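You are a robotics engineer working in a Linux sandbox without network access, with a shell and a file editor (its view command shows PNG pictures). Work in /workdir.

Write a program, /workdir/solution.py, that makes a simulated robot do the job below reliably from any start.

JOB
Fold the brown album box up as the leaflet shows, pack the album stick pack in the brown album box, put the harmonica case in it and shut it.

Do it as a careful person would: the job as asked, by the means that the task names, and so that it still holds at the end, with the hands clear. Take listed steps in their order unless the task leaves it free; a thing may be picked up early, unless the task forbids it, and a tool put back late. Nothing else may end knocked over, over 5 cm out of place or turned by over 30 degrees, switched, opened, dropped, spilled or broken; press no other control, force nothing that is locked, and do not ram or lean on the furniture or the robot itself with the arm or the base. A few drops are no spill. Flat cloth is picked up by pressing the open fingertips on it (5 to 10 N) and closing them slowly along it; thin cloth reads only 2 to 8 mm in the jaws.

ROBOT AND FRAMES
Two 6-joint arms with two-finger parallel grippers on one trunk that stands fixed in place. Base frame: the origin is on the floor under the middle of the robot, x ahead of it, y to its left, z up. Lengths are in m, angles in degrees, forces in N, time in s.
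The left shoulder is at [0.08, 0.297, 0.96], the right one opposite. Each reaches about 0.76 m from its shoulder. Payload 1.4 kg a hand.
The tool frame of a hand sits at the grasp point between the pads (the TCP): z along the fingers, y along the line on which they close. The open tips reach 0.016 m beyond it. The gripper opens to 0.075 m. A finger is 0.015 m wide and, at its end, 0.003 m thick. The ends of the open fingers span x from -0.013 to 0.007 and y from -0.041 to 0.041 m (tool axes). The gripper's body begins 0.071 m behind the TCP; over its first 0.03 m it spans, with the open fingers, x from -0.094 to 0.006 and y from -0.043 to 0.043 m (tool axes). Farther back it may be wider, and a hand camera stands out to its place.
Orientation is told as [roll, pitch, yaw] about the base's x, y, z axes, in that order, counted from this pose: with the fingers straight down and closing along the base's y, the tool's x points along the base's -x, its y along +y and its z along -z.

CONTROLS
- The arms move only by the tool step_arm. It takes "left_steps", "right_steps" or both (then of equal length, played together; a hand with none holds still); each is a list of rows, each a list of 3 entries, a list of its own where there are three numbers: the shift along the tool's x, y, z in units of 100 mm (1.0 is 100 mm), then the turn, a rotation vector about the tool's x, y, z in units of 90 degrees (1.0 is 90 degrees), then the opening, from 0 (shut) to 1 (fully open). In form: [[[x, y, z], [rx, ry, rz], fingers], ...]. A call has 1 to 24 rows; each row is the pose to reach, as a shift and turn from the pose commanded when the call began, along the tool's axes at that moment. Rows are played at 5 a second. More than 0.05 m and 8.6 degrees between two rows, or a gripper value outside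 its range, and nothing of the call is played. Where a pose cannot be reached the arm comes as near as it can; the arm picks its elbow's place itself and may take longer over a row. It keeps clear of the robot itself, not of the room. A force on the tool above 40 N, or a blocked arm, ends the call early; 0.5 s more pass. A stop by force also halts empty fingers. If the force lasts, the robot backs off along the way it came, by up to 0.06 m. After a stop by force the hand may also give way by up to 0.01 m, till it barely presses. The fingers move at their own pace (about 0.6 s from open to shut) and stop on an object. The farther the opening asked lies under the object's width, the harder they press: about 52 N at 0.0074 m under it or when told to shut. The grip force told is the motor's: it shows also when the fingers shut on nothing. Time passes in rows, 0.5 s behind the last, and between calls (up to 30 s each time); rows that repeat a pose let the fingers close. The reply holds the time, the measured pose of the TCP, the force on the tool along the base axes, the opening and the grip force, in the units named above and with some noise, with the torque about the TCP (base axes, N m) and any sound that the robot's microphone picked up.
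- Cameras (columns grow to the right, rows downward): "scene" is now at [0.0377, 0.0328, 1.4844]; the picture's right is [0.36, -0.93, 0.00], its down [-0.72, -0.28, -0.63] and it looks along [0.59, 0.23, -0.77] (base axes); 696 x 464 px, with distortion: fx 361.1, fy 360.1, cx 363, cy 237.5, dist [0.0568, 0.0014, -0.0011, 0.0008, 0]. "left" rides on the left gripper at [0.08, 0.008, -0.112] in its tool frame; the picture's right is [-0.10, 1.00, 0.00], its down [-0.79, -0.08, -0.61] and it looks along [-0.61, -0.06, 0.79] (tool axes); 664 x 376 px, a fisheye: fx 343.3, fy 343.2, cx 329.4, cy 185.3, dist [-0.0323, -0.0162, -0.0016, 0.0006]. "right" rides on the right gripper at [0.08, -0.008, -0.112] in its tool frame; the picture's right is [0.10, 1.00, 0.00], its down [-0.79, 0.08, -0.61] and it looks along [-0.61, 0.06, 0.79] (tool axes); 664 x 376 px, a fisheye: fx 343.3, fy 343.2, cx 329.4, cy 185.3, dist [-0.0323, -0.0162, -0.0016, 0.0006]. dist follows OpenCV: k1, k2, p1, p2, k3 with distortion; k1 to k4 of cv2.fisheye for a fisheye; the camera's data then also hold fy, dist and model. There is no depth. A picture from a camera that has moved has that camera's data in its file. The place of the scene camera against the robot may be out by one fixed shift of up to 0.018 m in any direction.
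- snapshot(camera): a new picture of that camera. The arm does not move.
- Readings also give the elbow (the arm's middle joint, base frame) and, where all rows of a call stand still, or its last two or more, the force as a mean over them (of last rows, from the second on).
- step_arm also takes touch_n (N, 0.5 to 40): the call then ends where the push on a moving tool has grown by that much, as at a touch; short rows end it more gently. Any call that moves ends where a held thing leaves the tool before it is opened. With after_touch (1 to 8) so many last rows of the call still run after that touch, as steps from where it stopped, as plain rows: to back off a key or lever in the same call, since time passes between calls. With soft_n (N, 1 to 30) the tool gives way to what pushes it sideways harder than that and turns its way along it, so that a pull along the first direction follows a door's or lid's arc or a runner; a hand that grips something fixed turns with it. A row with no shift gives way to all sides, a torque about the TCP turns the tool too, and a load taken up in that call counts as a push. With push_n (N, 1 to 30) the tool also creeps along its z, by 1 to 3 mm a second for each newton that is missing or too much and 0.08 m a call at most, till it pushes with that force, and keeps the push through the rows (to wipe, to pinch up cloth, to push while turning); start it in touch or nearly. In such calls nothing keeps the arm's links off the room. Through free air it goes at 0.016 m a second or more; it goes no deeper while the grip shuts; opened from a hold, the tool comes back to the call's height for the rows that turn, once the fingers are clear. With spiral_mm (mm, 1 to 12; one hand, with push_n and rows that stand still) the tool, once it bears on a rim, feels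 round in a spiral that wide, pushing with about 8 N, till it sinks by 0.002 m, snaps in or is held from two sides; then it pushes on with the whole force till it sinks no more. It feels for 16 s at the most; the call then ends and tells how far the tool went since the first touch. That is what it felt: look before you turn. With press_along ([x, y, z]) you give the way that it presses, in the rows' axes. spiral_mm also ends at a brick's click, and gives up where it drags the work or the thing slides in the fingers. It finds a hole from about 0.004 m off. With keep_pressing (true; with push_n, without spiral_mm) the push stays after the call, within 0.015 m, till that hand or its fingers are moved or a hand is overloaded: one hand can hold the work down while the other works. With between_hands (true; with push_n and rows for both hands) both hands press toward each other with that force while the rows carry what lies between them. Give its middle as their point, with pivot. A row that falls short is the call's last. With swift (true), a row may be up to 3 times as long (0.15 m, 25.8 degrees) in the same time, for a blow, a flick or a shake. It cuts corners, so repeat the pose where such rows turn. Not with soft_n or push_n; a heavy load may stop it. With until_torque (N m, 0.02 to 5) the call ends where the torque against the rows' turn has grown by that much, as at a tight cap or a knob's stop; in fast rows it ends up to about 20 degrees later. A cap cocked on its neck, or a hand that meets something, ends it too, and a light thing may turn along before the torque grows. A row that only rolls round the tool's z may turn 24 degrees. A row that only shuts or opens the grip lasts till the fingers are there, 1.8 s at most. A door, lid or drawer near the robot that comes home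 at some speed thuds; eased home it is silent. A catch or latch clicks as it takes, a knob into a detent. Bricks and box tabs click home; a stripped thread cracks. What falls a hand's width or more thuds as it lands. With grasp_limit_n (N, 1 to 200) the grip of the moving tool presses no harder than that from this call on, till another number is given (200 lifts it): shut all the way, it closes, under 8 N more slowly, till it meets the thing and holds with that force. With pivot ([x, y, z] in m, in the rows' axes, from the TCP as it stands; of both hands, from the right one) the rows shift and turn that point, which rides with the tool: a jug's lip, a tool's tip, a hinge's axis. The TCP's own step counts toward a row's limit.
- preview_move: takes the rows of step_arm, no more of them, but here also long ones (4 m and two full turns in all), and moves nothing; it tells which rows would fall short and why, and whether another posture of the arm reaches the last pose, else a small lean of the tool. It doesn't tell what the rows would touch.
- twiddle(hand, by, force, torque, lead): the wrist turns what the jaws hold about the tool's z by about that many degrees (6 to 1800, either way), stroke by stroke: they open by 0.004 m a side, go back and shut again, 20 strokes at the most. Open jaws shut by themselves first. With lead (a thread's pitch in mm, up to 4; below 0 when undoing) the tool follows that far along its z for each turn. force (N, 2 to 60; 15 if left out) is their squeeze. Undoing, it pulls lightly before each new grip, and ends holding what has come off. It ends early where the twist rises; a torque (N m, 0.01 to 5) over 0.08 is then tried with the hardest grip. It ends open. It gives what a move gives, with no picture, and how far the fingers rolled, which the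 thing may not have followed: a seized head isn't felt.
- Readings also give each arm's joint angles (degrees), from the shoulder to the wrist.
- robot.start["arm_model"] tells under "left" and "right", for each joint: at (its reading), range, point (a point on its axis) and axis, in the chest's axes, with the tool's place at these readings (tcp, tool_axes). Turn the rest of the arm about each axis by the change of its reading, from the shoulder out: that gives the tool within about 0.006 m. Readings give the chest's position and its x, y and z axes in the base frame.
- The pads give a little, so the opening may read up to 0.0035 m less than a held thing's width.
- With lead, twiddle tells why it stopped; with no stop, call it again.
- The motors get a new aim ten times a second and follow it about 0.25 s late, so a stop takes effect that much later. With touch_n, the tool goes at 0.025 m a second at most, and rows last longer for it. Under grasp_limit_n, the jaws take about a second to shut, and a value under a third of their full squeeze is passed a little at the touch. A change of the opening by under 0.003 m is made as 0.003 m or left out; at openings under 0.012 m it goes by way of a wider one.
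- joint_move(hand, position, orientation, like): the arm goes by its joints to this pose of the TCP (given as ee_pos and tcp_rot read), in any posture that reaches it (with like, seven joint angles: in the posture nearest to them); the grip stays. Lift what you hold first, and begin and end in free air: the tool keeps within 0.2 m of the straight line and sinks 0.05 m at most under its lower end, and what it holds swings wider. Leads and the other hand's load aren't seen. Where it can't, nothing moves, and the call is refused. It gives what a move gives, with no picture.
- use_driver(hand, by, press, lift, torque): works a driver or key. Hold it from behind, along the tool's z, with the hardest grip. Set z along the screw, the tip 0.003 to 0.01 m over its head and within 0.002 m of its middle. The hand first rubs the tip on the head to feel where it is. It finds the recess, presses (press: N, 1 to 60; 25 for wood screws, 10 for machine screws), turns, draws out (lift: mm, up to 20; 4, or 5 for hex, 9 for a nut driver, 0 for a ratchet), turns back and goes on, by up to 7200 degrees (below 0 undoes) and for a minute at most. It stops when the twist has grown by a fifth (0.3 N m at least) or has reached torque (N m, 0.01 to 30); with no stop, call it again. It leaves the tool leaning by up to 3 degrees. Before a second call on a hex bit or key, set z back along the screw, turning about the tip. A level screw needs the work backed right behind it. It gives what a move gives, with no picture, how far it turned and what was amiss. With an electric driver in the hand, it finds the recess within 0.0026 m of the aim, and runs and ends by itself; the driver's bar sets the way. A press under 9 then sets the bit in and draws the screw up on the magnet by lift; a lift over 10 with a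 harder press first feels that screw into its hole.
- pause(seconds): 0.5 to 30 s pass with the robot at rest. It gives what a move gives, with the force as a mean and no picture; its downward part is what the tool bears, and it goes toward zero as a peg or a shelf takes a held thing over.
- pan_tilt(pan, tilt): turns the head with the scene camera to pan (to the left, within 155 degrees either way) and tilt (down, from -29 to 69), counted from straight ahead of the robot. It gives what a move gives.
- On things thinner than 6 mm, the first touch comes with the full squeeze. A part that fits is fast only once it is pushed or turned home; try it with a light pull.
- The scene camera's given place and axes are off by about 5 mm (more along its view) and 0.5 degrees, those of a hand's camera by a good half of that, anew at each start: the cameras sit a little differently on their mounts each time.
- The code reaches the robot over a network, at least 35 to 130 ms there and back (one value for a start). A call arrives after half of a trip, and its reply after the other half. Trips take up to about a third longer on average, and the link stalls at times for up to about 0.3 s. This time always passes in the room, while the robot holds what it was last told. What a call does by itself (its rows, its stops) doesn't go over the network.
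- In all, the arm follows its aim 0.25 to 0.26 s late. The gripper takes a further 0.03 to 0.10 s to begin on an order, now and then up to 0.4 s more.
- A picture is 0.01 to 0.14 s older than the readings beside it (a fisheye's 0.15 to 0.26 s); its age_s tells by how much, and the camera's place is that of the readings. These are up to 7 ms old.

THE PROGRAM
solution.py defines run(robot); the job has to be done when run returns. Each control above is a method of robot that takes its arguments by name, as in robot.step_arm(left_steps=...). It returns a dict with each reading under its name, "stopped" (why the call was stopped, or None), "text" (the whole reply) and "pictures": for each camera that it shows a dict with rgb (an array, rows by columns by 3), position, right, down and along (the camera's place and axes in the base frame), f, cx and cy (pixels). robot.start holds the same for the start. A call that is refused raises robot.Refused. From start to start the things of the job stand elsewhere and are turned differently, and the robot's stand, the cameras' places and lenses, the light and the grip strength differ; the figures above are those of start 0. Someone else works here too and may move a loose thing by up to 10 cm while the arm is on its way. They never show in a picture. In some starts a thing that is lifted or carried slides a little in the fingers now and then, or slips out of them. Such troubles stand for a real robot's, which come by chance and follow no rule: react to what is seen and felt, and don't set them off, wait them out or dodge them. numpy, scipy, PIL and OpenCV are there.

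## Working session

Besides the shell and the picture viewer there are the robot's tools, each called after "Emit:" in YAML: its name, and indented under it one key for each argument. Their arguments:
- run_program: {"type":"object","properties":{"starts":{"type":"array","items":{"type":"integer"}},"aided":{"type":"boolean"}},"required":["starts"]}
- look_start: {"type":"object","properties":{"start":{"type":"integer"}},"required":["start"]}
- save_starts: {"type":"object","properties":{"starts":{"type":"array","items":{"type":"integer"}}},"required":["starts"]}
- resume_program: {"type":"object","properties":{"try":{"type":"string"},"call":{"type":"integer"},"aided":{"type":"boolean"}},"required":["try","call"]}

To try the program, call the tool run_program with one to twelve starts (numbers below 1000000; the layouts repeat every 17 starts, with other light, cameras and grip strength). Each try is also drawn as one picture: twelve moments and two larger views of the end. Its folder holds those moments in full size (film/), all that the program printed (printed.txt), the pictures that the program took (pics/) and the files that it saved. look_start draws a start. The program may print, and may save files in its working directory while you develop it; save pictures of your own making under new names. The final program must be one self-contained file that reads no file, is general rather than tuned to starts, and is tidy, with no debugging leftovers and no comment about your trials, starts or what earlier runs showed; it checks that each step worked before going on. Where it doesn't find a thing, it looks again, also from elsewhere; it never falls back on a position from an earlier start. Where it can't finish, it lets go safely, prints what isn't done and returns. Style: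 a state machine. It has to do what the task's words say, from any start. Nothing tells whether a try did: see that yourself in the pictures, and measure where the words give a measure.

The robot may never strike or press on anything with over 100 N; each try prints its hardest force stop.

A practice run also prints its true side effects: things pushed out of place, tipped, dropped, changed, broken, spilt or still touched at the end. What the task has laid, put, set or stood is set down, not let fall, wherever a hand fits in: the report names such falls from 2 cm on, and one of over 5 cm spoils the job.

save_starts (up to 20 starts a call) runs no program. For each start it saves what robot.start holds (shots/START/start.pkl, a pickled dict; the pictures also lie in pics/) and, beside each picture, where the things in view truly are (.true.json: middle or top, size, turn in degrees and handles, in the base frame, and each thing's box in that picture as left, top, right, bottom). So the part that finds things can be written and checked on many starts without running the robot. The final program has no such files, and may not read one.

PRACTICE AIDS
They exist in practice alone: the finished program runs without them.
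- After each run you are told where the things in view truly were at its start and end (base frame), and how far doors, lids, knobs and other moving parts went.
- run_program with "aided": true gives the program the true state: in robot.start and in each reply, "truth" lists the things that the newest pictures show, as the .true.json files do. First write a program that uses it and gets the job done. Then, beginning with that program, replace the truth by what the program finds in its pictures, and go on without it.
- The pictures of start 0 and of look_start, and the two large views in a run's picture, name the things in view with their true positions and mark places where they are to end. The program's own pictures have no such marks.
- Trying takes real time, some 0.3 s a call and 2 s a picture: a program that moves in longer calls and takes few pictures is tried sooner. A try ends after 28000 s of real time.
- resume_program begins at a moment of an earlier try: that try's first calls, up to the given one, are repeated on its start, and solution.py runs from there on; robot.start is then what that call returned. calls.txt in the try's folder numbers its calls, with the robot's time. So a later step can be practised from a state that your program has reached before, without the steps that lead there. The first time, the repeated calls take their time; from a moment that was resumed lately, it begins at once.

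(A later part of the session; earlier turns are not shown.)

```bash
cd /workdir/dev; sed -n 60,290p src/30_est.py
```

```text
    return best_along(np.where(sample(blind, grid[:, 9:-9]) > 0, 0, rise), k[9:-9], least)


class View:
    """One picture with the arms' readings at that time."""

    def __init__(self, name, picture, arms):
        self.name, self.picture, self.arms = name, picture, arms
        self.rgb = cv2.GaussianBlur(picture["rgb"].astype(np.float32), (0, 0), 0.7)
        self.chroma = self.rgb / (self.rgb.sum(2, keepdims=True) + 25)
        red = self.chroma @ (1, 0, -1)
        grey = (abs(red) < 0.12) & (self.rgb.sum(2) > 200)
        grey &= red <= (np.percentile(red[grey], 30) if grey.any() else 0)
        self.neutral = np.median(self.chroma[grey], axis=0) if grey.any() else np.zeros(3)
        self.brown = self.tint((1, 0, -1))      # naught on the table, 0.16 on card
        self.blind = None

    def tint(self, colour):
        return (self.chroma - self.neutral) @ np.array(colour, np.float32)

    @cached_property
    def card(self):
        """One where the picture shows card, minus one where it shows none, naught where the robot is."""
        return np.clip((self.brown - 0.1) / 0.04, -1, 1) * (1 - self.blind)

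    @cached_property
    def flutes(self):
        """How much the picture is speckled with small dark holes, as the card's cut edges are."""
        light = cv2.GaussianBlur(np.log(self.picture["rgb"].sum(2, dtype=np.float32) + 40), (0, 0), 0.6)
        holes = cv2.morphologyEx(light, cv2.MORPH_BLACKHAT, cv2.getStructuringElement(cv2.MORPH_ELLIPSE, (7, 7)))
        return cv2.GaussianBlur(holes, (0, 0), 1.3)


# ---------------------------------------------------------------- what is known of the arms, cameras and card

class Belief:
    """Kalman filter over the errors of arms and cameras, the card's place and its creases' angles."""

    FLEX = np.array([0, 0.03, 0.02, 0.4, 0.9, 0.7])       # degrees a N m that the readings miss
    PLAY = np.array([0.2, 0.05, 0.02, 0.05, 0.05, 0.04])   # degrees that a link trails its motor
    ARM = ([(0, s) for s in (1, 1.5, 2, 3.5, 1.5, 3.5)]                              # joint zeros
           + [(0, 12), (0, 6), (0, 4), (0, 0.4), (-0.7, 0.6), (0, 0.3)]              # root
           + [(0, s) for s in (2.3, 2.3, 3.6, 0.3, 0.3, 0.3)]                        # camera mount
           + [(-0.4, 0.2), (0, 0.8), (-1.8, 0.9)])                                   # lens
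    SCENE = [(0, s) for s in (12, 12, 14, 0.6, 0.6, 0.6, 0.5)]
    JITTER = (0.35, 0.35, 0.35, 0.1, 0.1, 0.1)

    def __init__(self, start):
        blocks = {"left": self.ARM, "right": self.ARM, "scene": self.SCENE, "box": [(0, 1)] * 3,
                  "creases": [(0, 0.05)] * len(CREASES), "jitter": [(0, s) for s in self.JITTER]}
        ends = np.cumsum([len(b) for b in blocks.values()])
        self.part = {name: np.arange(end - len(b), end) for (name, b), end in zip(blocks.items(), ends)}
        prior = np.array(sum(blocks.values(), []), float)
        self.x, self.cov = prior[:, 0].copy(), np.diag(prior[:, 1] ** 2)
        self.mount = {}
        for hand in ROOT:
            picture, R = start["pictures"][hand], from_rpy(start[hand + "_tcp_rot"])
            axes = np.array([picture["right"], picture["down"], picture["along"]], float)
            self.mount[hand] = ((np.array(picture["position"]) - start[hand + "_ee_pos"]) @ R, axes @ R)

    # -- the card

    @property
    def box(self):
        return self.x[self.part["box"]]

    def angles(self, x=None):
        return dict(zip(CREASES, (self.x if x is None else x)[self.part["creases"]]))

    def frames(self, x=None):
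        x = self.x if x is None else x
        return CARD.frames(x[self.part["box"]], self.angles(x))

    def slot(self, crease):
        return self.part["creases"][CREASES.index(crease)]

    def reset(self, index, value, spread):
        index = np.atleast_1d(index)
        self.x[index] = value
        self.cov[index, :] = self.cov[:, index] = 0
        self.cov[index, index] = np.square(spread)

    def loosen(self, index, spread):
        self.cov[index, index] += np.square(spread)

    # -- the arms

    def link_error(self, hand, q, lag, load, x=None):
        zeros = (self.x if x is None else x)[self.part[hand][:6]]
        return zeros + self.FLEX * (gravity_torque(hand, q) + load) - self.PLAY * lag

    def root_error(self, hand, x=None):
        e = (self.x if x is None else x)[self.part[hand][6:12]]
        return e[:3] / 1000, rot(e[3:])

    def true_link(self, hand, q, x=None):
        """Where the tool truly is at these angles of the links."""
        p, R = forward(hand, q)[:2]
        shift, turn = self.root_error(hand, x)
        return ROOT[hand] + shift + turn @ (p - ROOT[hand]), turn @ R

    def true_tool(self, hand, q, lag, load, x=None):
        """Where the tool truly is at these readings."""
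        return self.true_link(hand, q + self.link_error(hand, q, lag, load, x), x)

    def link_angles(self, hand, p, R):
        """Angles of the links that put the tool truly at this pose, and the arm's slack."""
        shift, turn = self.root_error(hand)
        return inverse(hand, ROOT[hand] + (p - ROOT[hand] - shift) @ turn, turn.T @ R)

    # -- the cameras

    def camera(self, view, x=None):
        """The camera of a view and, for a hand's camera, the tool's pose."""
        x = self.x if x is None else x
        e, jitter, picture = x[self.part[view.name]], x[self.part["jitter"]], view.picture
        if view.name == "scene":
            axes = np.array([picture["right"], picture["down"], picture["along"]], float)
            place = np.array(picture["position"]) + (e[:3] + jitter[:3]) / 1000
            return Camera(picture, place, rot(e[3:6] + jitter[3:] / 5) @ axes, (e[6], 0, 0)), None
        p, R = self.true_tool(view.name, *view.arms[view.name][:3], x)
        p, R = p + jitter[:3] / 1000, rot(jitter[3:]) @ R
        place, axes = self.mount[view.name]
        place = p + R @ (place + e[12:15] @ axes / 1000)
        return Camera(picture, place, rot(e[15:18]).T @ axes @ R.T, e[18:21]), (p, R)

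    def admit(self, view):
        """Starts work on a new picture and marks the pixels that the robot covers."""
        self.reset(self.part["jitter"], 0, self.JITTER)
        camera, _ = self.camera(view)
        mask = np.zeros(view.brown.shape, np.uint8)
        for hand, (q, lag, load, width) in view.arms.items():
            p, R = self.true_tool(hand, q, lag, load)
            for hull in hand_hulls(width):
                paint_hull(mask, camera, hull @ R.T + p)
            joints = forward(hand, q)[2]
            limbs = [(joints[0] - EZ * 0.06, joints[1]), (joints[1], joints[2]), (joints[2], joints[3])]
            if hand != view.name:
                limbs += [(joints[3], joints[4]), (joints[4], p + R @ (-0.044, 0, -0.11))]
                paint_hull(mask, camera, np.vstack([CUBE * 0.025 + (0.08, 0, -0.12), (-0.04, 0, -0.14)]) @ R.T + p)
            for a, b in limbs[:2 if hand == view.name else None]:
                paint_hull(mask, camera, np.vstack([a + CUBE * 0.036, b + CUBE * 0.036]))
        low, high = PLATFORM
        for y in np.linspace(low[1], high[1], 9)[:-1]:
            corners = [(x, y + dy, z) for x in (0.0, high[0]) for dy in (0, high[1] / 4) for z in (low[2], high[2])]
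            paint_hull(mask, camera, np.array(corners))
        if camera.fisheye:
            rows, columns = np.indices(mask.shape)
            mask[np.hypot(columns - camera.middle[0], rows - camera.middle[1]) > 335] = 1
        view.blind = cv2.dilate(mask, np.ones((7, 7), np.uint8)).astype(np.float32)

    def solve(self, residual, used, start, scale):
        """Robust iterated update from the present belief; gives the new state and its covariance."""
        x = start.copy()
        for _ in range(3):
            r = residual(x)
            J = np.empty((len(r), len(used)))
            for k, i in enumerate(used):
                y = x.copy()
                y[i] += 0.01
                J[:, k] = (residual(y) - r) / 0.01
            weight = 1 / (1 + (r / scale) ** 2) / max(scale, 0.8) ** 2
            info = J.T @ (J * weight[:, None])
            gain = self.cov[:, used] @ np.linalg.inv(np.eye(len(used)) + info @ self.cov[np.ix_(used, used)])
            x = self.x + gain @ (info @ (x - self.x)[used] - J.T @ (weight * r))
        cov = self.cov - gain @ info @ self.cov[used]
        return x, (cov + cov.T) / 2

    def fit_fingers(self, view):
        """Learns how a hand's camera is mounted from the open fingertips in its picture."""
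        camera, (p, R) = self.camera(view)
        red = view.rgb[..., 0] / 200
        level = np.log(red + 0.05)
        shifts = np.stack(np.meshgrid(*[np.arange(-18, 19.0)] * 2), -1).reshape(-1, 1, 2)
        found = []
        for sign in (1, -1):
            points, along = finger_outline(sign)
            pixels = camera.project(points @ R.T + p)
            normals = unit((camera.project((points + along * 0.01) @ R.T + p) - pixels)[:, ::-1] * (1, -1))
            normals *= np.sign(((pixels - pixels.mean(0)) * normals).sum())
            rise = sample(level, pixels + shifts + normals * 2) - sample(level, pixels + shifts - normals * 2)
            score = np.minimum(rise, 0.6).mean(1)
            if score.max() < 0.45:
                return False
            pixels = pixels + shifts[score.argmax()]
            shift, ok = step_along(red, np.zeros_like(red), pixels, -normals, 3, 0.06)
            found.append((points[ok], (pixels - normals * shift[:, None])[ok], normals[ok]))
        points, targets, normals = (np.vstack(a) for a in zip(*found))

        def residual(x):
            seen, (p, R) = self.camera(view, x)
            return ((seen.project(points @ R.T + p) - targets) * normals).sum(1)

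        x = self.x
        for scale in (10, 2, 1):
            x, cov = self.solve(residual, self.part[view.name][12:], x, scale)
        if np.median(abs(residual(x))) > 0.5:
            return False
        self.x, self.cov = x, cov
        return True

    def unknowns(self, view):
        loose = [i for i in self.part["creases"] if self.cov[i, i] > 0.01]
        return np.concatenate([self.part[view.name], self.part["box"], self.part["jitter"], loose]).astype(int)

    def fit_card(self, view, x, reaches):
        """Fits the card's edges to a picture from this state on; gives a state, its covariance and the share that fits."""
        used, cov, share = self.unknowns(view), self.cov, 0.0

        def residual(x):
            return ((self.camera(view, x)[0].project(CARD.points(self.frames(x), which)) - targets) * normals).sum(1)

        for reach in reaches:
            frames, camera = self.frames(x), self.camera(view, x)[0]
            found, expected = [], 0
            for edges, seek, image, least in ((CARD.contours, step_along, view.brown, 0.05),
                                              (CARD.rims, ridge_along, view.flutes, 0.05)):
                which, pixels, normals = edges(frames, camera)
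                shift, ok = seek(image, view.blind, pixels, normals, reach, least)
                found.append((which[ok], (pixels + normals * shift[:, None])[ok], normals[ok]))
                expected += (sample(view.blind, pixels) == 0).sum()
            which, targets, normals = (np.concatenate(a) for a in zip(*found))
            if len(which) < 20:
                return self.x, self.cov, 0.0
            x, cov = self.solve(residual, used, x, 0.25 * reach)
            share = (abs(residual(x)) < 1.2).sum() / expected
        return x, cov, share
```

```bash
cd /workdir/dev; cat src/35_find.py
```

```text
# ---------------------------------------------------------------- finding things on the table

class Chart:
    """A square map of the table's plane; columns run along x and rows along y."""

    def __init__(self, middle, half, cell):
        self.middle, self.cell, self.count = np.array(middle[:2], float), cell, int(half / cell)
        self.shape = (2 * self.count + 1,) * 2

    def warp(self, camera, image, falloff=0):
        """The picture laid on the table; far parts count for less by this power of their distance."""
        k = np.arange(-self.count, self.count + 1) * self.cell
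        ground = np.dstack([*np.meshgrid(self.middle[0] + k, self.middle[1] + k), np.full(self.shape, TABLE)])
        rays = unit(ground - camera.place)
        pixels = np.where((rays @ camera.axes[2] > 0.1)[..., None], camera.project(ground), -9)
        laid = cv2.remap(image.astype(np.float32), pixels.astype(np.float32), None, cv2.INTER_LINEAR)
        return laid * (abs(rays[..., 2]) ** falloff).astype(np.float32) if falloff else laid

    def fill(self, polygons, ring=0):
        """Ones within the polygons, and minus ones in a ring of this width round them."""
        mask = np.zeros(self.shape, np.float32)
        for polygon in polygons:
            corners = (np.array(polygon)[:, :2] - self.middle) / self.cell + self.count
            cv2.fillConvexPoly(mask, cv2.convexHull(np.round(corners * 8).astype(np.int32)), 1, shift=3)
        size = 2 * int(ring / self.cell) + 1
        return 2 * mask - cv2.dilate(mask, cv2.getStructuringElement(cv2.MORPH_ELLIPSE, (size, size)))

    def overlay(self, level, stencil, turns):
        """The footing of the stencil's middle at which it agrees best with the map, and how well."""
        best, middle = (-np.inf,), (len(stencil) - 1) / 2
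        for turn in turns:
            turned = cv2.warpAffine(stencil, cv2.getRotationMatrix2D((middle, middle), -turn, 1), stencil.shape)
            _, score, _, corner = cv2.minMaxLoc(cv2.matchTemplate(level.astype(np.float32), turned, cv2.TM_CCORR))
            best = max(best, (score, corner, turn))
        place = self.middle + (np.array(best[1]) + middle - self.count) * self.cell
        return Footing(place, best[2]), best[0] / abs(stencil).sum()

    def search(self, level, stencil, span):
        rough = self.overlay(level, stencil, range(-span, span + 1, 4))[0]
        return self.overlay(level, stencil, rough.turn + np.arange(-3, 3.1))


def shadow(camera, points):
    """Where the rays from the camera through these points meet the table."""
    rays = points - camera.place
    return camera.place + rays * ((TABLE - camera.place[2]) / np.minimum(rays[..., 2:], -0.01))


def rectangle(length, width):
    return np.array([(1, 1, 0), (-1, 1, 0), (-1, -1, 0), (1, -1, 0)]) * (length / 2, width / 2, 0)


class Footing:
    """Where a thing stands on the table and how it is turned."""

    def __init__(self, place, turn):
        self.place, self.turn, self.R = np.array([*place[:2], TABLE]), turn, rot(EZ * turn)

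    def world(self, points):
        return self.place + np.asarray(points) @ self.R.T

    def local(self, points):
        return (points - self.place) @ self.R


WORKSPACE = (0.5, 0.15)
TABLE_SIZE = np.array([0.80, 0.935])
LEAFLET = np.array([(x, y, z) for x, z in ((0, 0), (0.134, 0.265), (0.193, 0)) for y in (-0.21, 0.21)])


def overlay_card(belief, view, x, span, turn):
    """Slides and turns the card's shadow over the picture; gives the state at which it lies best."""
    camera, box = belief.camera(view, x)[0], belief.part["box"]
    cell, middle = 0.0025 if camera.fisheye and turn < 20 else 0.005, x[box][:2] / 1000
    chart = Chart(middle, 0.4 + span, cell)
    stencil = Chart(middle, 0.4, cell).fill([shadow(camera, slab) for slab in CARD.slabs(belief.frames(x))], 0.02)
    footing, _ = chart.search(chart.warp(camera, view.card, 2 * camera.fisheye), stencil, turn)
    x = x.copy()
    x[box] = (*footing.place[:2] * 1000, x[box][2] + footing.turn)
    return x


def scan_crease(belief, view, x, crease, angles):
    """Tries these angles of a crease against the picture; gives the state with the best."""
    camera, moving, x = belief.camera(view, x)[0], carried_by(crease), x.copy()
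    still, scores = np.zeros(view.card.shape, np.uint8), []
    for i, slab in enumerate(CARD.slabs(belief.frames(x))):
        if i not in moving:
            paint_hull(still, camera, slab)
    flutes = np.minimum(view.flutes, 0.2) * (1 - view.blind)
    for angle in angles:
        x[belief.slot(crease)] = angle
        frames, mask = belief.frames(x), still.copy()
        slabs = CARD.slabs(frames)
        for i in moving:
            paint_hull(mask, camera, slabs[i])
        _, pixels, normals = CARD.rims(frames, camera, moving)
        beside = np.maximum(sample(flutes, pixels + normals * 6), sample(flutes, pixels - normals * 6))
        scores.append(view.card[mask > 0].sum() + 400 * (sample(flutes, pixels) - beside).sum())
    x[belief.slot(crease)] = angles[np.argmax(scores)]
    return x


def locate(belief, view, unsure=None, span=0.03, turn=4):
    """Brings the belief into line with a picture; `unsure` gives the range of each crease that may be anywhere in it."""
    box, x = belief.part["box"], overlay_card(belief, view, belief.x, span, turn)
    for crease, (low, high) in (unsure or {}).items():
        x = scan_crease(belief, view, x, crease, np.arange(low, high + 1, 2.5))
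    if unsure:
        x = overlay_card(belief, view, x, 0.01, 0)
    kept = belief.x.copy(), belief.cov.copy()
    for crease in unsure or ():
        belief.reset(belief.slot(crease), x[belief.slot(crease)], 6)
    belief.loosen(box, np.maximum(abs(x - belief.x)[box] - (8, 8, 3), 0))
    x, cov, share = belief.fit_card(view, x, (10, 6, 3, 3) if view.name != "scene" else (5, 3, 3))
    belief.x, belief.cov = (x, cov) if share > 0.55 else kept
    return share > 0.55


def find_table_and_leaflet(view, camera, frames):
    """The table is the patch of the colour that surrounds the card; the leaflet's foot is a straight gap in it."""
    chart, frame = Chart(WORKSPACE, 1.1, 0.005), Chart((0, 0), 0.68, 0.005)
    seen = chart.warp(camera, 1 - view.blind) > 0.99
    brown, light = (chart.warp(camera, image) for image in (view.brown, np.log(view.rgb.sum(2) + 1)))
    card = chart.fill(CARD.slabs(frames), 0.01) != 0
    around = (chart.fill(CARD.slabs(frames), 0.05) != 0) & ~card & seen
    alike = np.minimum((0.016 - abs(brown - np.percentile(brown[around], 35))) / 0.006,
                       (0.45 - abs(light - np.median(light[around]))) / 0.1)
    alike = np.where(card, 1, np.clip(alike, -1, 1) * seen)
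    top = frame.fill([rectangle(*TABLE_SIZE)], 0.05)
    table, _ = chart.search(np.maximum(alike, -0.3), top, 90)
    foot = frame.fill([rectangle(0.12, 0.42) + (0.06, 0, 0)], 0.03)
    foot[:, frame.count + 6:] = np.maximum(foot[:, frame.count + 6:], 0) / 3
    leaflet, score = chart.search(-alike * chart.fill([table.world(rectangle(*TABLE_SIZE - 0.04))]), foot, 100)
    hidden = chart.fill([shadow(camera, leaflet.world(LEAFLET))])
    table, _ = chart.overlay(alike * (1 - hidden) + hidden * 0.3, top, leaflet.turn + np.arange(-2, 3.0))
    return (table, leaflet) if score > 0.6 else (None, None)


class Item:
    """A thing to be packed: a block that is told by its colour."""

    DIRECTIONS = np.array([(cos(a), sin(a)) for a in range(0, 360, 12)])

    def __init__(self, name, size, colour, berth):
        self.name, self.dimensions, self.colour, self.berth = name, np.array(size), np.array(colour), berth
        self.size, self.footing = self.dimensions, None

    def corners(self, footing=None, size=None):
        return (footing or self.footing).world((CUBE + EZ) * (self.size if size is None else size) / 2)

    def top(self):
        grid = [(x, y, 1) for x in np.linspace(-0.5, 0.5, 11) for y in np.linspace(-0.5, 0.5, 5)]
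        return self.footing.world(grid * self.size)

    def find(self, view, camera, table):
        """Fits the block, flat or on edge, to the patch of its colour; tells whether it was there."""
        patch = (view.tint(self.colour) > 0.13) & (view.blind == 0)
        patch = cv2.morphologyEx(patch.astype(np.uint8), cv2.MORPH_CLOSE, np.ones((3, 3), np.uint8))
        cut = cv2.dilate(np.pad(view.blind[2:-2, 2:-2], 2, constant_values=1), np.ones((5, 5), np.uint8))
        fits = []
        for outline in cv2.findContours(patch, cv2.RETR_EXTERNAL, cv2.CHAIN_APPROX_NONE)[0]:
            pixels = outline[:, 0]
            ground = shadow(camera, camera.place + camera.rays(pixels))
            area = cv2.contourArea(cv2.convexHull(ground[:, :2].astype(np.float32))) / self.dimensions[:2].prod()
            if not 0.4 < area < 3.5 or (abs(table.local(ground.mean(0))[:2]) > TABLE_SIZE / 2 + 0.04).any():
                continue
            extent = ground[:, :2] @ self.DIRECTIONS.T
            whole = cut[tuple(pixels[extent.argmax(0)].T[::-1])] == 0
            if whole.mean() < 0.6:
                continue

            def misfit(x, size):
                edge = shadow(camera, self.corners(Footing(x[:2] / 1000, x[2]), size))[:, :2] @ self.DIRECTIONS.T
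                excess = (edge.max(0) - extent.max(0)) * 1000 - blur
                return np.where(excess > 0, excess * (0.05 + 0.6 * whole), excess)

            blur = np.linalg.norm(ground.mean(0) - camera.place) / camera.focal[0] * 500
            axis = np.linalg.svd(ground[:, :2] - ground[:, :2].mean(0), full_matrices=False)[2][0]
            for size, handicap in ((self.dimensions, 1), (self.dimensions[[0, 2, 1]], 3)):
                fit = least_squares(misfit, [*ground.mean(0)[:2] * 1000, np.arctan2(axis[1], axis[0]) / RAD],
                                    loss="soft_l1", args=(size,))
                fits.append((abs(fit.fun).mean() * handicap, Footing(fit.x[:2] / 1000, fit.x[2]), size))
        error, footing, size = min(fits, key=lambda fit: fit[0], default=(np.inf, None, None))
        if error < 5:
            self.footing, self.size = footing, size
        return error < 5


def packing_list():
    return [Item("album stick pack", (0.085, 0.05, 0.018), (1, -1, 0), -38),
            Item("harmonica case", (0.108, 0.036, 0.023), (-1.4, 0, 1.4), 40)]
```

```bash
cd /workdir/dev; cat mock.py mockall.sh ck.py; ls ../shots | tr '\n' ' '; ls ../runs | tail -30 | tr '\n' ' '
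```

```text
"""Kinematic stand-in for the robot, with the card's strokes taken as done: python3 mock.py START [START...]"""
import sys,os,pickle,runpy,json,time,numpy as np,cv2
from scipy.spatial.transform import Rotation
sys.path.insert(0,'/workdir/dev')
from lay import truth,truepose
class Refused(Exception): pass
class Robot:
    Refused=Refused
    def __init__(s,n,G):
        s.G=G; s.n=n; s.scan=pickle.load(open(f'/workdir/dev/scans/{n}.pkl','rb')); st=s.st=s.scan['start']
        s.cmd={h:(np.array(st[h+'_ee_pos']),G['from_rpy'](st[h+'_tcp_rot'])) for h in('left','right')}; s.w={h:0.075 for h in s.cmd}; s.t=0; s.calls=0
        s.start={'time':0,'text':'','stopped':None,**st}; s.start.pop('truth',0); s.bad=0; s.hold=0
    def reply(s):
        s.calls+=1; r=dict(stopped=None,text='',time=s.t,pictures={})
        for h,(p,R) in s.cmd.items(): r.update({h+'_ee_pos':p.tolist(),h+'_tcp_rot':Rotation.from_matrix(R@s.G['DOWN']).as_euler('xyz',degrees=True).tolist(),h+'_gripper_width':s.w[h],h+'_grip_force':0})
        return r
    def step_arm(s,left_steps=None,right_steps=None,**k):
        for h,rows in(('left',left_steps),('right',right_steps)):
            if not rows: continue
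            json.dumps(rows); assert 1<=len(rows)<=24; p0,R0=s.cmd[h]; a,A=p0,R0; worst=(0,)
            for d,v,g in rows:
                p,R=p0+R0@np.array(d)/10,R0@s.G['rot'](np.array(v)*90); assert 0<=g<=1 and np.linalg.norm(p-a)<=0.05 and np.linalg.norm(s.G['rotvec'](A.T@R))<=8.6; a,A=p,R
                m=s.G['joint_room'](h,p,R)
                if m+2<worst[0]: worst=(m,s.G['inverse'](h,p,R)[0].round())
            if worst[0]: s.bad+=1; s.G['P']('MOCK: out of reach',s.calls+1,h,*worst)
            s.cmd[h]=(p,R); s.w[h]=g*0.075
        s.t+=0.6+0.2*len(left_steps or right_steps); return s.reply()
    def pause(s,seconds): s.t+=seconds+.6; return s.reply()
    def pan_tilt(s,pan,tilt): s.t+=1; return s.reply()
    def snapshot(s,camera):
        return dict(s.reply(),pictures={camera:s.scan['views'][0][0] if camera=='scene' else s.st['pictures'][camera]})
def patch(G,r):
    def locate(b,v,unsure=None,**k): return True
    G['locate']=lambda *a,**k: True; G['Belief'].fit_fingers=lambda *a: True; G['OPT']['save']=False
    view=G['Rig'].view; G['Rig'].view=lambda s,n: view(s,n) if n=='scene' else s.call('snapshot',camera=n)
    def sight(s,item,arm,pose): s.travel(arm,pose); return True
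    G['Job'].sight=sight; G['Packer'].holds=lambda *a: True
    touched=G['Bench'].touched
    def t(s,**u):
        touched(s,**u)
        if 'front' in u: s.front_done=1
        for k,v in u.items():
            if k.startswith('wing') and v[1]==85: s.belief.reset(s.belief.slot(k),90,1)
    G['Bench'].touched=t
    leave=G['Clicker'].leave
    def l(s,arm): leave(s,arm); arm.rig.clicks=2
    G['Clicker'].leave=l
    if os.environ.get('FAST'): G['Rig'].play=lambda s,plans,**o: fast(s,plans,G,r)
if __name__=='__main__':
    for n in sys.argv[1:]:
        d=f'/tmp/mock/{n}'; os.makedirs(d,exist_ok=True); os.chdir(d); os.system('rm -f *; cp /workdir/solution.py .'); t0=time.time()
        G=runpy.run_path('solution.py'); G=G['run'].__globals__; r=Robot(int(n),G); patch(G,r); G['run'](r); print('mock',n,'time',round(r.t),'calls',r.calls,'oor',r.bad,'cpu',round(time.time()-t0))
cd /workdir/dev; (python3 mock.py 0 1 2 3 4 5 6 7 8 > /tmp/a.txt & python3 mock.py 9 10 11 12 13 14 15 16 > /tmp/b.txt; wait); cat /tmp/a.txt /tmp/b.txt | cut -c1-100 | grep -v "^The box\|^mock"; for n in $(seq 0 16); do echo "$(grep -h "^mock $n " /tmp/a.txt /tmp/b.txt | cut -d' ' -f2,4,8,10): s$(grep -c 'take\b' /tmp/mock/$n/log.txt) f$(grep -c '== fetch' /tmp/mock/$n/log.txt) $(grep ROOM /tmp/mock/$n/log.txt | uniq | grep -o "'[-0-9]*')" | tr -d "')" | tr '\n' ' ')"; done
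import sys; sys.path.insert(0,'/workdir/dev')
from lib import *
import glob
def load(path):
    t,p,b=pickle.load(open(path,'rb'))
    class Loader(pickle.Unpickler):
        def persistent_load(self,k): return None if k in('ROBOT','REPLY','NONE') else globals()[k]
    old=Loader(io.BytesIO(zlib.decompress(b))).load()[0]
    job=Job.__new__(Job); i=Bench.__init__; Bench.__init__=lambda *a:None; job.__init__(None); Bench.__init__=i
    vars(job).update({k:v for k,v in vars(old).items() if k!='steps'}); job.planner=Planner(job.site,job.belief.box); return job
0 1 10 11 12 13 14 15 16 2 3 4 5 6 7 8 9 031_start13 032_start13 033_start13 034_start13 035_start13 036_start13 037_start13 038_start13 039_start13 040_start13 041_start13 042_start13 043_start13 044_start13 045_start13 046_start13 047_start0 047_start13 047_start15 047_start4 047_start6 048_start8 049_start8 050_start15 051_start15 052_start15 053_start10 053_start13 053_start15 054_start10 
```

```bash
cd /workdir/dev; cat > t.py <<'E'
from ck import *
rng=np.random.default_rng(0)
for n in range(17):
    f=sorted(glob.glob(f'/tmp/mock/{n}/ck*.bin'))
    if not f: print(n,'none'); continue
    job=load(f[0]); b=job.belief.box
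    boxes=np.vstack([b,b+np.c_[rng.uniform(-1,1,(600,2))*80,rng.uniform(-15,15,600)]])
    ok=job.planner.fit(boxes,CARD.frames((0,0,0),{}),job.loose)>0; ok[0]=True; boxes=boxes[ok]
    r=np.array([np.max(list(job.steps[c][0].ratings(job.site,boxes).values()),0) for c in('side L','side R')])
    print(n,b,r[:,0],len(boxes),'bad',(r.max(0)<3).sum())
E
python3 t.py
```

```text
0 [427.9 235.1  40.8] [25.  -4.2] 180 bad 0
1 [491.9  79.5  52.3] [ 1.3 16.2] 339 bad 14
2 [359.7  72.8  42. ] [-3.9 22.7] 123 bad 0
3 [404.6  81.3  57.6] [22.7  6.4] 106 bad 0
4 [348.6 146.6  53.3] [10.1 14.9] 40 bad 1
5 [362.1  48.8  51.7] [ 5.2 22.7] 252 bad 0
6 [459.  158.6  -7.4] [ 11.5 -82.2] 366 bad 177
7 [436.1 165.   16.7] [-2.2 -1.5] 283 bad 87
8 [330.8 154.1  22. ] [-17.7  20.3] 125 bad 0
9 [468.5 123.3  29.9] [19.6 -8.3] 221 bad 28
10 [397.5 146.3   1.4] [-0.5 -9.1] 262 bad 58
11 [404.4 163.6  60.7] [18.7 22.7] 216 bad 0
12 [341.1 126.5  41.2] [-12.5  22.7] 149 bad 0
13 [424.7 241.   37.3] [25.   3.1] 232 bad 0
14 [431.6  74.8  43. ] [17.7 20.3] 296 bad 0
15 [410.8  67.3  44.2] [24.  11.3] 152 bad 0
16 [442.9 154.3  18.7] [9.5 0.2] 381 bad 103
```

```bash
cd /workdir/dev; cat > t.py <<'E'
from ck import *
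for n in (7,10,6):
    job=load(sorted(glob.glob(f'/tmp/mock/{n}/ck*.bin'))[0]); b=job.belief.box
    r,hand,way=job.steps['side L'][0].best(job.site,[b]); st=Folder(CARD.frames(b,{}),*way); print(n,r,hand,way,'leaflet',job.site.leaflet.place*1e3,job.site.leaflet.turn)
    for p in st.outline: print('  ',job.site.room(hand,[p]),inverse(hand,p.tcp,p.R)[0],inverse(hand,p.tcp+p.push/250,p.R)[0], (job.site.clearance(hand_balls(p.tcp,p.R,p.width)[0])-hand_balls(p.tcp,p.R,p.width)[1]).min()*1e3//1)
for psi in (0,17):
  for c in ('side L','side R'):
    print(psi,c)
    for y in range(260,-60,-40):
        boxes=np.array([(x,y,psi) for x in range(340,560,20)],float)
        print(y,' '.join('%4.0f'%v for v in np.clip(np.max(list(job.steps[c][0].ratings(job.site,boxes).values()),0),-9,99)))
E
python3 t.py
```

```text
7 -2.2287748932428575 left ('side L', -25, -1, 10) leaflet [685. 225. 740.] 0.0
   [25.] [-32.1  27.  105.2  40.2  96.6  40.8] [-32.1  27.  105.2  40.2  96.6  40.8] 142.0
   [25.] [-46.8  16.2 126.8  18.7  77.1  30.4] [-46.8  16.2 126.8  18.7  77.1  30.4] 54.0
   [-2.2] [-48.1  25.2 131.1   5.8  76.7  29.1] [-48.1  27.5 131.5   3.   76.7  29.1] 46.0
   [4.3] [-36.5  32.3 116.7  23.1  96.   36.5] [-36.5  44.1 117.3  10.6  96.   36.5] 108.0
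   [17.1] [-27.7  44.2  94.6  50.1 112.5  45.4] [-27.7  53.8  95.2  39.8 112.5  45.4] 137.0
   [23.4] [-22.5  56.2  75.2  64.6 115.2  52. ] [-22.5  65.1  74.9  56.  115.2  52. ] 192.0
10 -0.4587268844637449 left ('side L', -25, -1, -20) leaflet [635. 275. 740.] 0.0
   [25.] [-46.6  38.3  94.9  61.9  76.8  40.2] [-46.6  38.3  94.9  61.9  76.8  40.2] 100.0
   [23.6] [-59.   28.8 115.2  44.9  63.4  23.9] [-59.   28.8 115.2  44.9  63.4  23.9] 23.0
   [-0.5] [-60.3  37.1 118.1  34.4  63.6  22.5] [-60.3  39.2 118.1  32.1  63.6  22.5] 1.0
   [6.5] [-50.8  43.9 104.7  47.4  77.9  36.1] [-50.8  55.2 103.5  37.4  77.9  36.1] 65.0
   [17.6] [-43.5  54.3  84.7  70.4  90.4  49.1] [-43.5  64.3  83.1  62.   90.4  49.1] 85.0
   [4.7] [-38.5  66.   64.6  83.3  91.2  55.5] [-38.5  75.8  61.5  76.6  91.2  55.5] 143.0
6 11.544504021602819 left ('side L', 0, 1, 0) leaflet [680. 230. 740.] 0.0
   [20.4] [-15.   23.5 111.8  44.6  90.  -97.6] [-15.   23.5 111.8  44.6  90.  -97.6] 164.0
   [17.7] [ -18.3    2.7  145.3   12.3   86.3 -100.3] [ -18.3    2.7  145.3   12.3   86.3 -100.3] 66.0
   [13.2] [ -18.7   14.7  151.    -5.4   86.2 -100.6] [ -18.7   18.1  151.5   -9.2   86.2 -100.6] 58.0
   [19.5] [-15.9  28.  126.   26.   90.  -98.5] [-15.9  41.4 126.4  12.2  90.  -98.5] 128.0
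   [21.6] [-14.2  44.5  96.6  60.7  92.6 -96.4] [-14.2  54.6  96.7  50.6  92.6 -96.4] 146.0
   [11.5] [-13.3  59.   72.4  76.5  92.8 -95.3] [-13.3  68.1  71.4  68.3  92.8 -95.3] 197.0
0 side L
260   -9   -9   -9   -9   -9   -8   11   11    6    2   -5
220   -9   -9   -9   -9   -9   -7   12   11    7    3   -2
180   -9   -9   -9   -9   -9   -7   11   12    8    4   -1
140   -9   -9   -9   -9   -9   -6   10   11    9    5   -0
100   -9   -9   -9   -9   -9   -5    9    7    6    5   -0
60   -9   -9   -9   -9   -9   -5   10    6    3    3   -2
20   -9   -9   -9   -9   -9   -4    8    3   -1    0   -9
-20   -9   -9   -9   -9   -9   -3    8    3   -1    0   -9
0 side R
260    5    2   -4   -9   -9   -9   -9   -9   -9   -9   -9
220    7    3   -1   -9   -9   -9   -9   -9   -9   -9   -9
180    8    4    0   -9   -9   -9   -9   -9   -9   -9   -9
140    9    5    0   -9   -9   -9   -9   -9   -9   -9   -9
100    7    6    0   -9   -9   -9   -9   -9   -9   -9   -9
60    4    4   -1   -9   -9   -9   -9   -9   -9   -9   -9
20    1    2   -9   -9   -9   -9   -9   -9   -9   -9   -9
-20    1    2   -9   -9   -9   -9   -9   -9   -9   -9   -9
17 side L
260   -9   -9   -9   -9   -9    6   17   15   11    9    8
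220   -9   -9   -9   -9   -9    6   18   18   13    8    4
180   -9   -9   -9   -9   -9    7   18   20   15    9    4
140   -9   -9   -9   -9   -9    8   18   20   16    9    4
100   -9   -9   -9   -9   -9    7   18   20   16    9    4
60   -9   -9   -9   -9   -9    8   18   20   15    8   -3
20   -9   -9   -9   -9   -8    6   19   18   13    2   -9
-20   -9   -9   -9   -9   -7    6   19   17    3   -9   -9
17 side R
260   12    9    6    2   -8   -9   -9   -9   -9   -9   -9
220   13   10    9    5    0   -9   -9   -9   -9   -9   -9
180   13    9    6    6    3   -7   -9   -9   -9   -9   -9
140   15   10    5    3    3   -0   -9   -9   -9   -9   -9
100   16   11    6    0    0    0   -9   -9   -9   -9   -9
60   16   11    5   -4   -5   -4   -9   -9   -9   -9   -9
20   16   10    3   -9   -9   -9   -9   -9   -9   -9   -9
-20   14    6   -7   -9   -9   -9   -9   -9   -9   -9   -9
```

```bash
cd /workdir/dev; python3 - <<'E'
import re
p='src/50_strokes.py'; s=open(p).read()
a=s.index('class Folder'); b=s.index('    def vantage(self):',a)
s=s[:a]+'''class Folder(Straddle):
    """Folds a short panel: the inner finger holds the card down and the outer one works the free edge."""

    PRESS = 17

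    def __init__(self, frames, crease, along, flip, lean=0):
        super().__init__(frames, crease, along, flip, lean)
        self.low, self.top = (-4.5, 28) if crease.startswith("side") else (-20, 32)      # the range of the tilt
        R, offset = (part[NAMES.index(PANELS[crease][0])] for part in frames)
        self.afloat = offset + R @ frames[0][0].T @ (self.origin - frames[1][0])     # the crease, when not pressed
        self.slope = np.arcsin((R @ frames[0][0].T @ self.out)[2]) / RAD
        self.cost += abs(along) / 8 if crease.startswith("side") else 0

    @property
    def outline(self):
        return [self.vantage(), self.toe((self.length, 55), self.low, 60),
                self.toe((self.length + 8, 0), self.low, 60, press=3), self.heel(24, -2.3, WIDE, press=self.PRESS),
                self.heel(24, self.top - 6, 70, press=self.PRESS), self.heel(38, self.top, 35, press=self.PRESS)]

'''+s[b:]
a=s.index('    def lift(self'); b=s.index('    def scoop(self')
s=s[:a]+'''    def lift(self, arm, angle):
        """Pinches the edge of a panel that lies low against the inner finger, and rocks the hand back on that."""
        reach = self.edge(angle)[0]
        arm.glide(self.toe((reach + 7, 45), -4.5, WIDE), self.toe((reach + 7, 5), -4.5, WIDE))
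        arm.glide(self.toe((reach + 7, -1.5), -4.5, WIDE, press=2.5),
                  self.toe((reach - 2, -1.5), -4.5, WIDE, press=2, inward=1), speed=0.02)
        now = self.measure(arm, WIDE / 2)[0]
        self.origin = self.origin + self.out * min(0, now - reach) / 1000
        depth = WIDE - max(now, reach)
        x, z = self.edge(np.arange(angle, 80.0)) + [[depth + 3], [-1.5]]
        overlap = max(0.0, z[0] + 3)
        spans = np.sqrt(x * x + z * z - overlap ** 2)
        tilts = (np.arctan2(z, x) - np.arctan2(overlap, spans)) / RAD

        def pose(tilt, twist=0.0):
            return self.heel(depth, tilt, np.interp(tilt, tilts, spans), press=np.interp(tilt, (15, 28), (25, 17)),
                             inward=5, twist=twist, squeeze=np.interp(tilt, (-2.3, 8, 26), (11, 13, 14)))

        arm.glide(self.heel(depth, -3.5, WIDE, press=3, twist=0.12),
                  self.heel(depth, -2.6, WIDE, press=25, inward=5, twist=0.22))
        arm.glide(pose(-2.6, 0.22), dwell=2, grasp_limit_n=21 if angle < 10 else 15)
        arm.glide(pose(1.5), spin=5)
        arm.glide(pose(6), pose(10), spin=15)
        arm.glide(*[pose(tilt) for tilt in np.linspace(10, self.top, 5)[1:]], spin=25, dwell=3)
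        arm.glide(self.heel(depth, self.top, WIDE, press=6), grasp_limit_n=200)
        arm.glide(self.heel(depth, 0, WIDE, press=1), self.heel(depth, 0, WIDE, 50))

'''+s[b:]
s=s.replace('''self.heel(depth, -2.3, depth + self.edge(angle)[0] + 3, press=self.PRESS), grasp_limit_n=8)
        way = []''','''self.heel(depth, -2.3, depth + self.edge(angle)[0] + 3, press=self.PRESS),
                  grasp_limit_n=8 if angle > 45 else 12)
        way, rate = [], np.interp(angle, (25, 50), (0.62, 0.42))''').replace('max((a - angle) * 0.4, (a - 65) * 0.65) - 1','max((a - angle) * rate, (a - 65) * 0.65) - 1')
open(p,'w').write(s)
E
./mk.sh; cat > t.py <<'E'
from ck import *
rng=np.random.default_rng(0)
for n in range(17):
    f=sorted(glob.glob(f'/tmp/mock/{n}/ck*.bin'))
    job=load(f[0]); b=job.belief.box
    boxes=np.vstack([b,b+np.c_[rng.uniform(-1,1,(600,2))*80,rng.uniform(-15,15,600)]])
    ok=job.planner.fit(boxes,CARD.frames((0,0,0),{}),job.loose)>0; ok[0]=True; boxes=boxes[ok]
    r=np.array([np.max(list(job.steps[c][0].ratings(job.site,boxes).values()),0) for c in('side L','side R')])
    print(n,b,r[:,0],len(boxes),'bad',(r.max(0)<3).sum())
job=load(sorted(glob.glob(f'/tmp/mock/6/ck*.bin'))[0])
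for psi in (0,):
  for c in ('side L','side R'):
    print(psi,c)
    for y in range(260,-60,-80):
        boxes=np.array([(x,y,psi) for x in range(340,560,20)],float)
        print(y,' '.join('%4.0f'%v for v in np.clip(np.max(list(job.steps[c][0].ratings(job.site,boxes).values()),0),-9,99)))
E
python3 t.py
```

```text
0 [427.9 235.1  40.8] [25.   0.9] 180 bad 0
1 [491.9  79.5  52.3] [ 2.6 20.3] 339 bad 0
2 [359.7  72.8  42. ] [-0.4 25. ] 123 bad 0
3 [404.6  81.3  57.6] [25.  20.4] 106 bad 0
4 [348.6 146.6  53.3] [21.9 25. ] 40 bad 0
5 [362.1  48.8  51.7] [ 6.6 25. ] 252 bad 0
6 [459.  158.6  -7.4] [ 13.1 -19.4] 366 bad 27
7 [436.1 165.   16.7] [-0.4 20.1] 283 bad 0
8 [330.8 154.1  22. ] [ 0.6 25. ] 125 bad 0
9 [468.5 123.3  29.9] [20.5 18.1] 221 bad 2
10 [397.5 146.3   1.4] [ 1.6 20.3] 262 bad 0
11 [404.4 163.6  60.7] [20.4 25. ] 216 bad 0
12 [341.1 126.5  41.2] [-7. 25.] 149 bad 0
13 [424.7 241.   37.3] [25.  10.1] 232 bad 0
14 [431.6  74.8  43. ] [19.4 22.7] 296 bad 0
15 [410.8  67.3  44.2] [25.  17.4] 152 bad 0
16 [442.9 154.3  18.7] [10.9 19.6] 381 bad 1
0 side L
260   -9   -9   -9   -9   -9   -6   13   12    7    3   -1
180   -9   -9   -9   -9   -9   -5   12   14    9    6    1
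100   -9   -9   -9   -9   -9   -4   11    9    7    7    2
20   -9   -9   -9   -9   -9   -2   10    5   -0    1   -1
0 side R
260   25   25   25   22   16    9   -8   -9   -9   -9   -9
180   25   24   22   20   18   10   -5   -9   -9   -9   -9
100   23   22   20   17   10    6   -8   -9   -9   -9   -9
20   20   20   16    3    4   -1   -9   -9   -9   -9   -9
```

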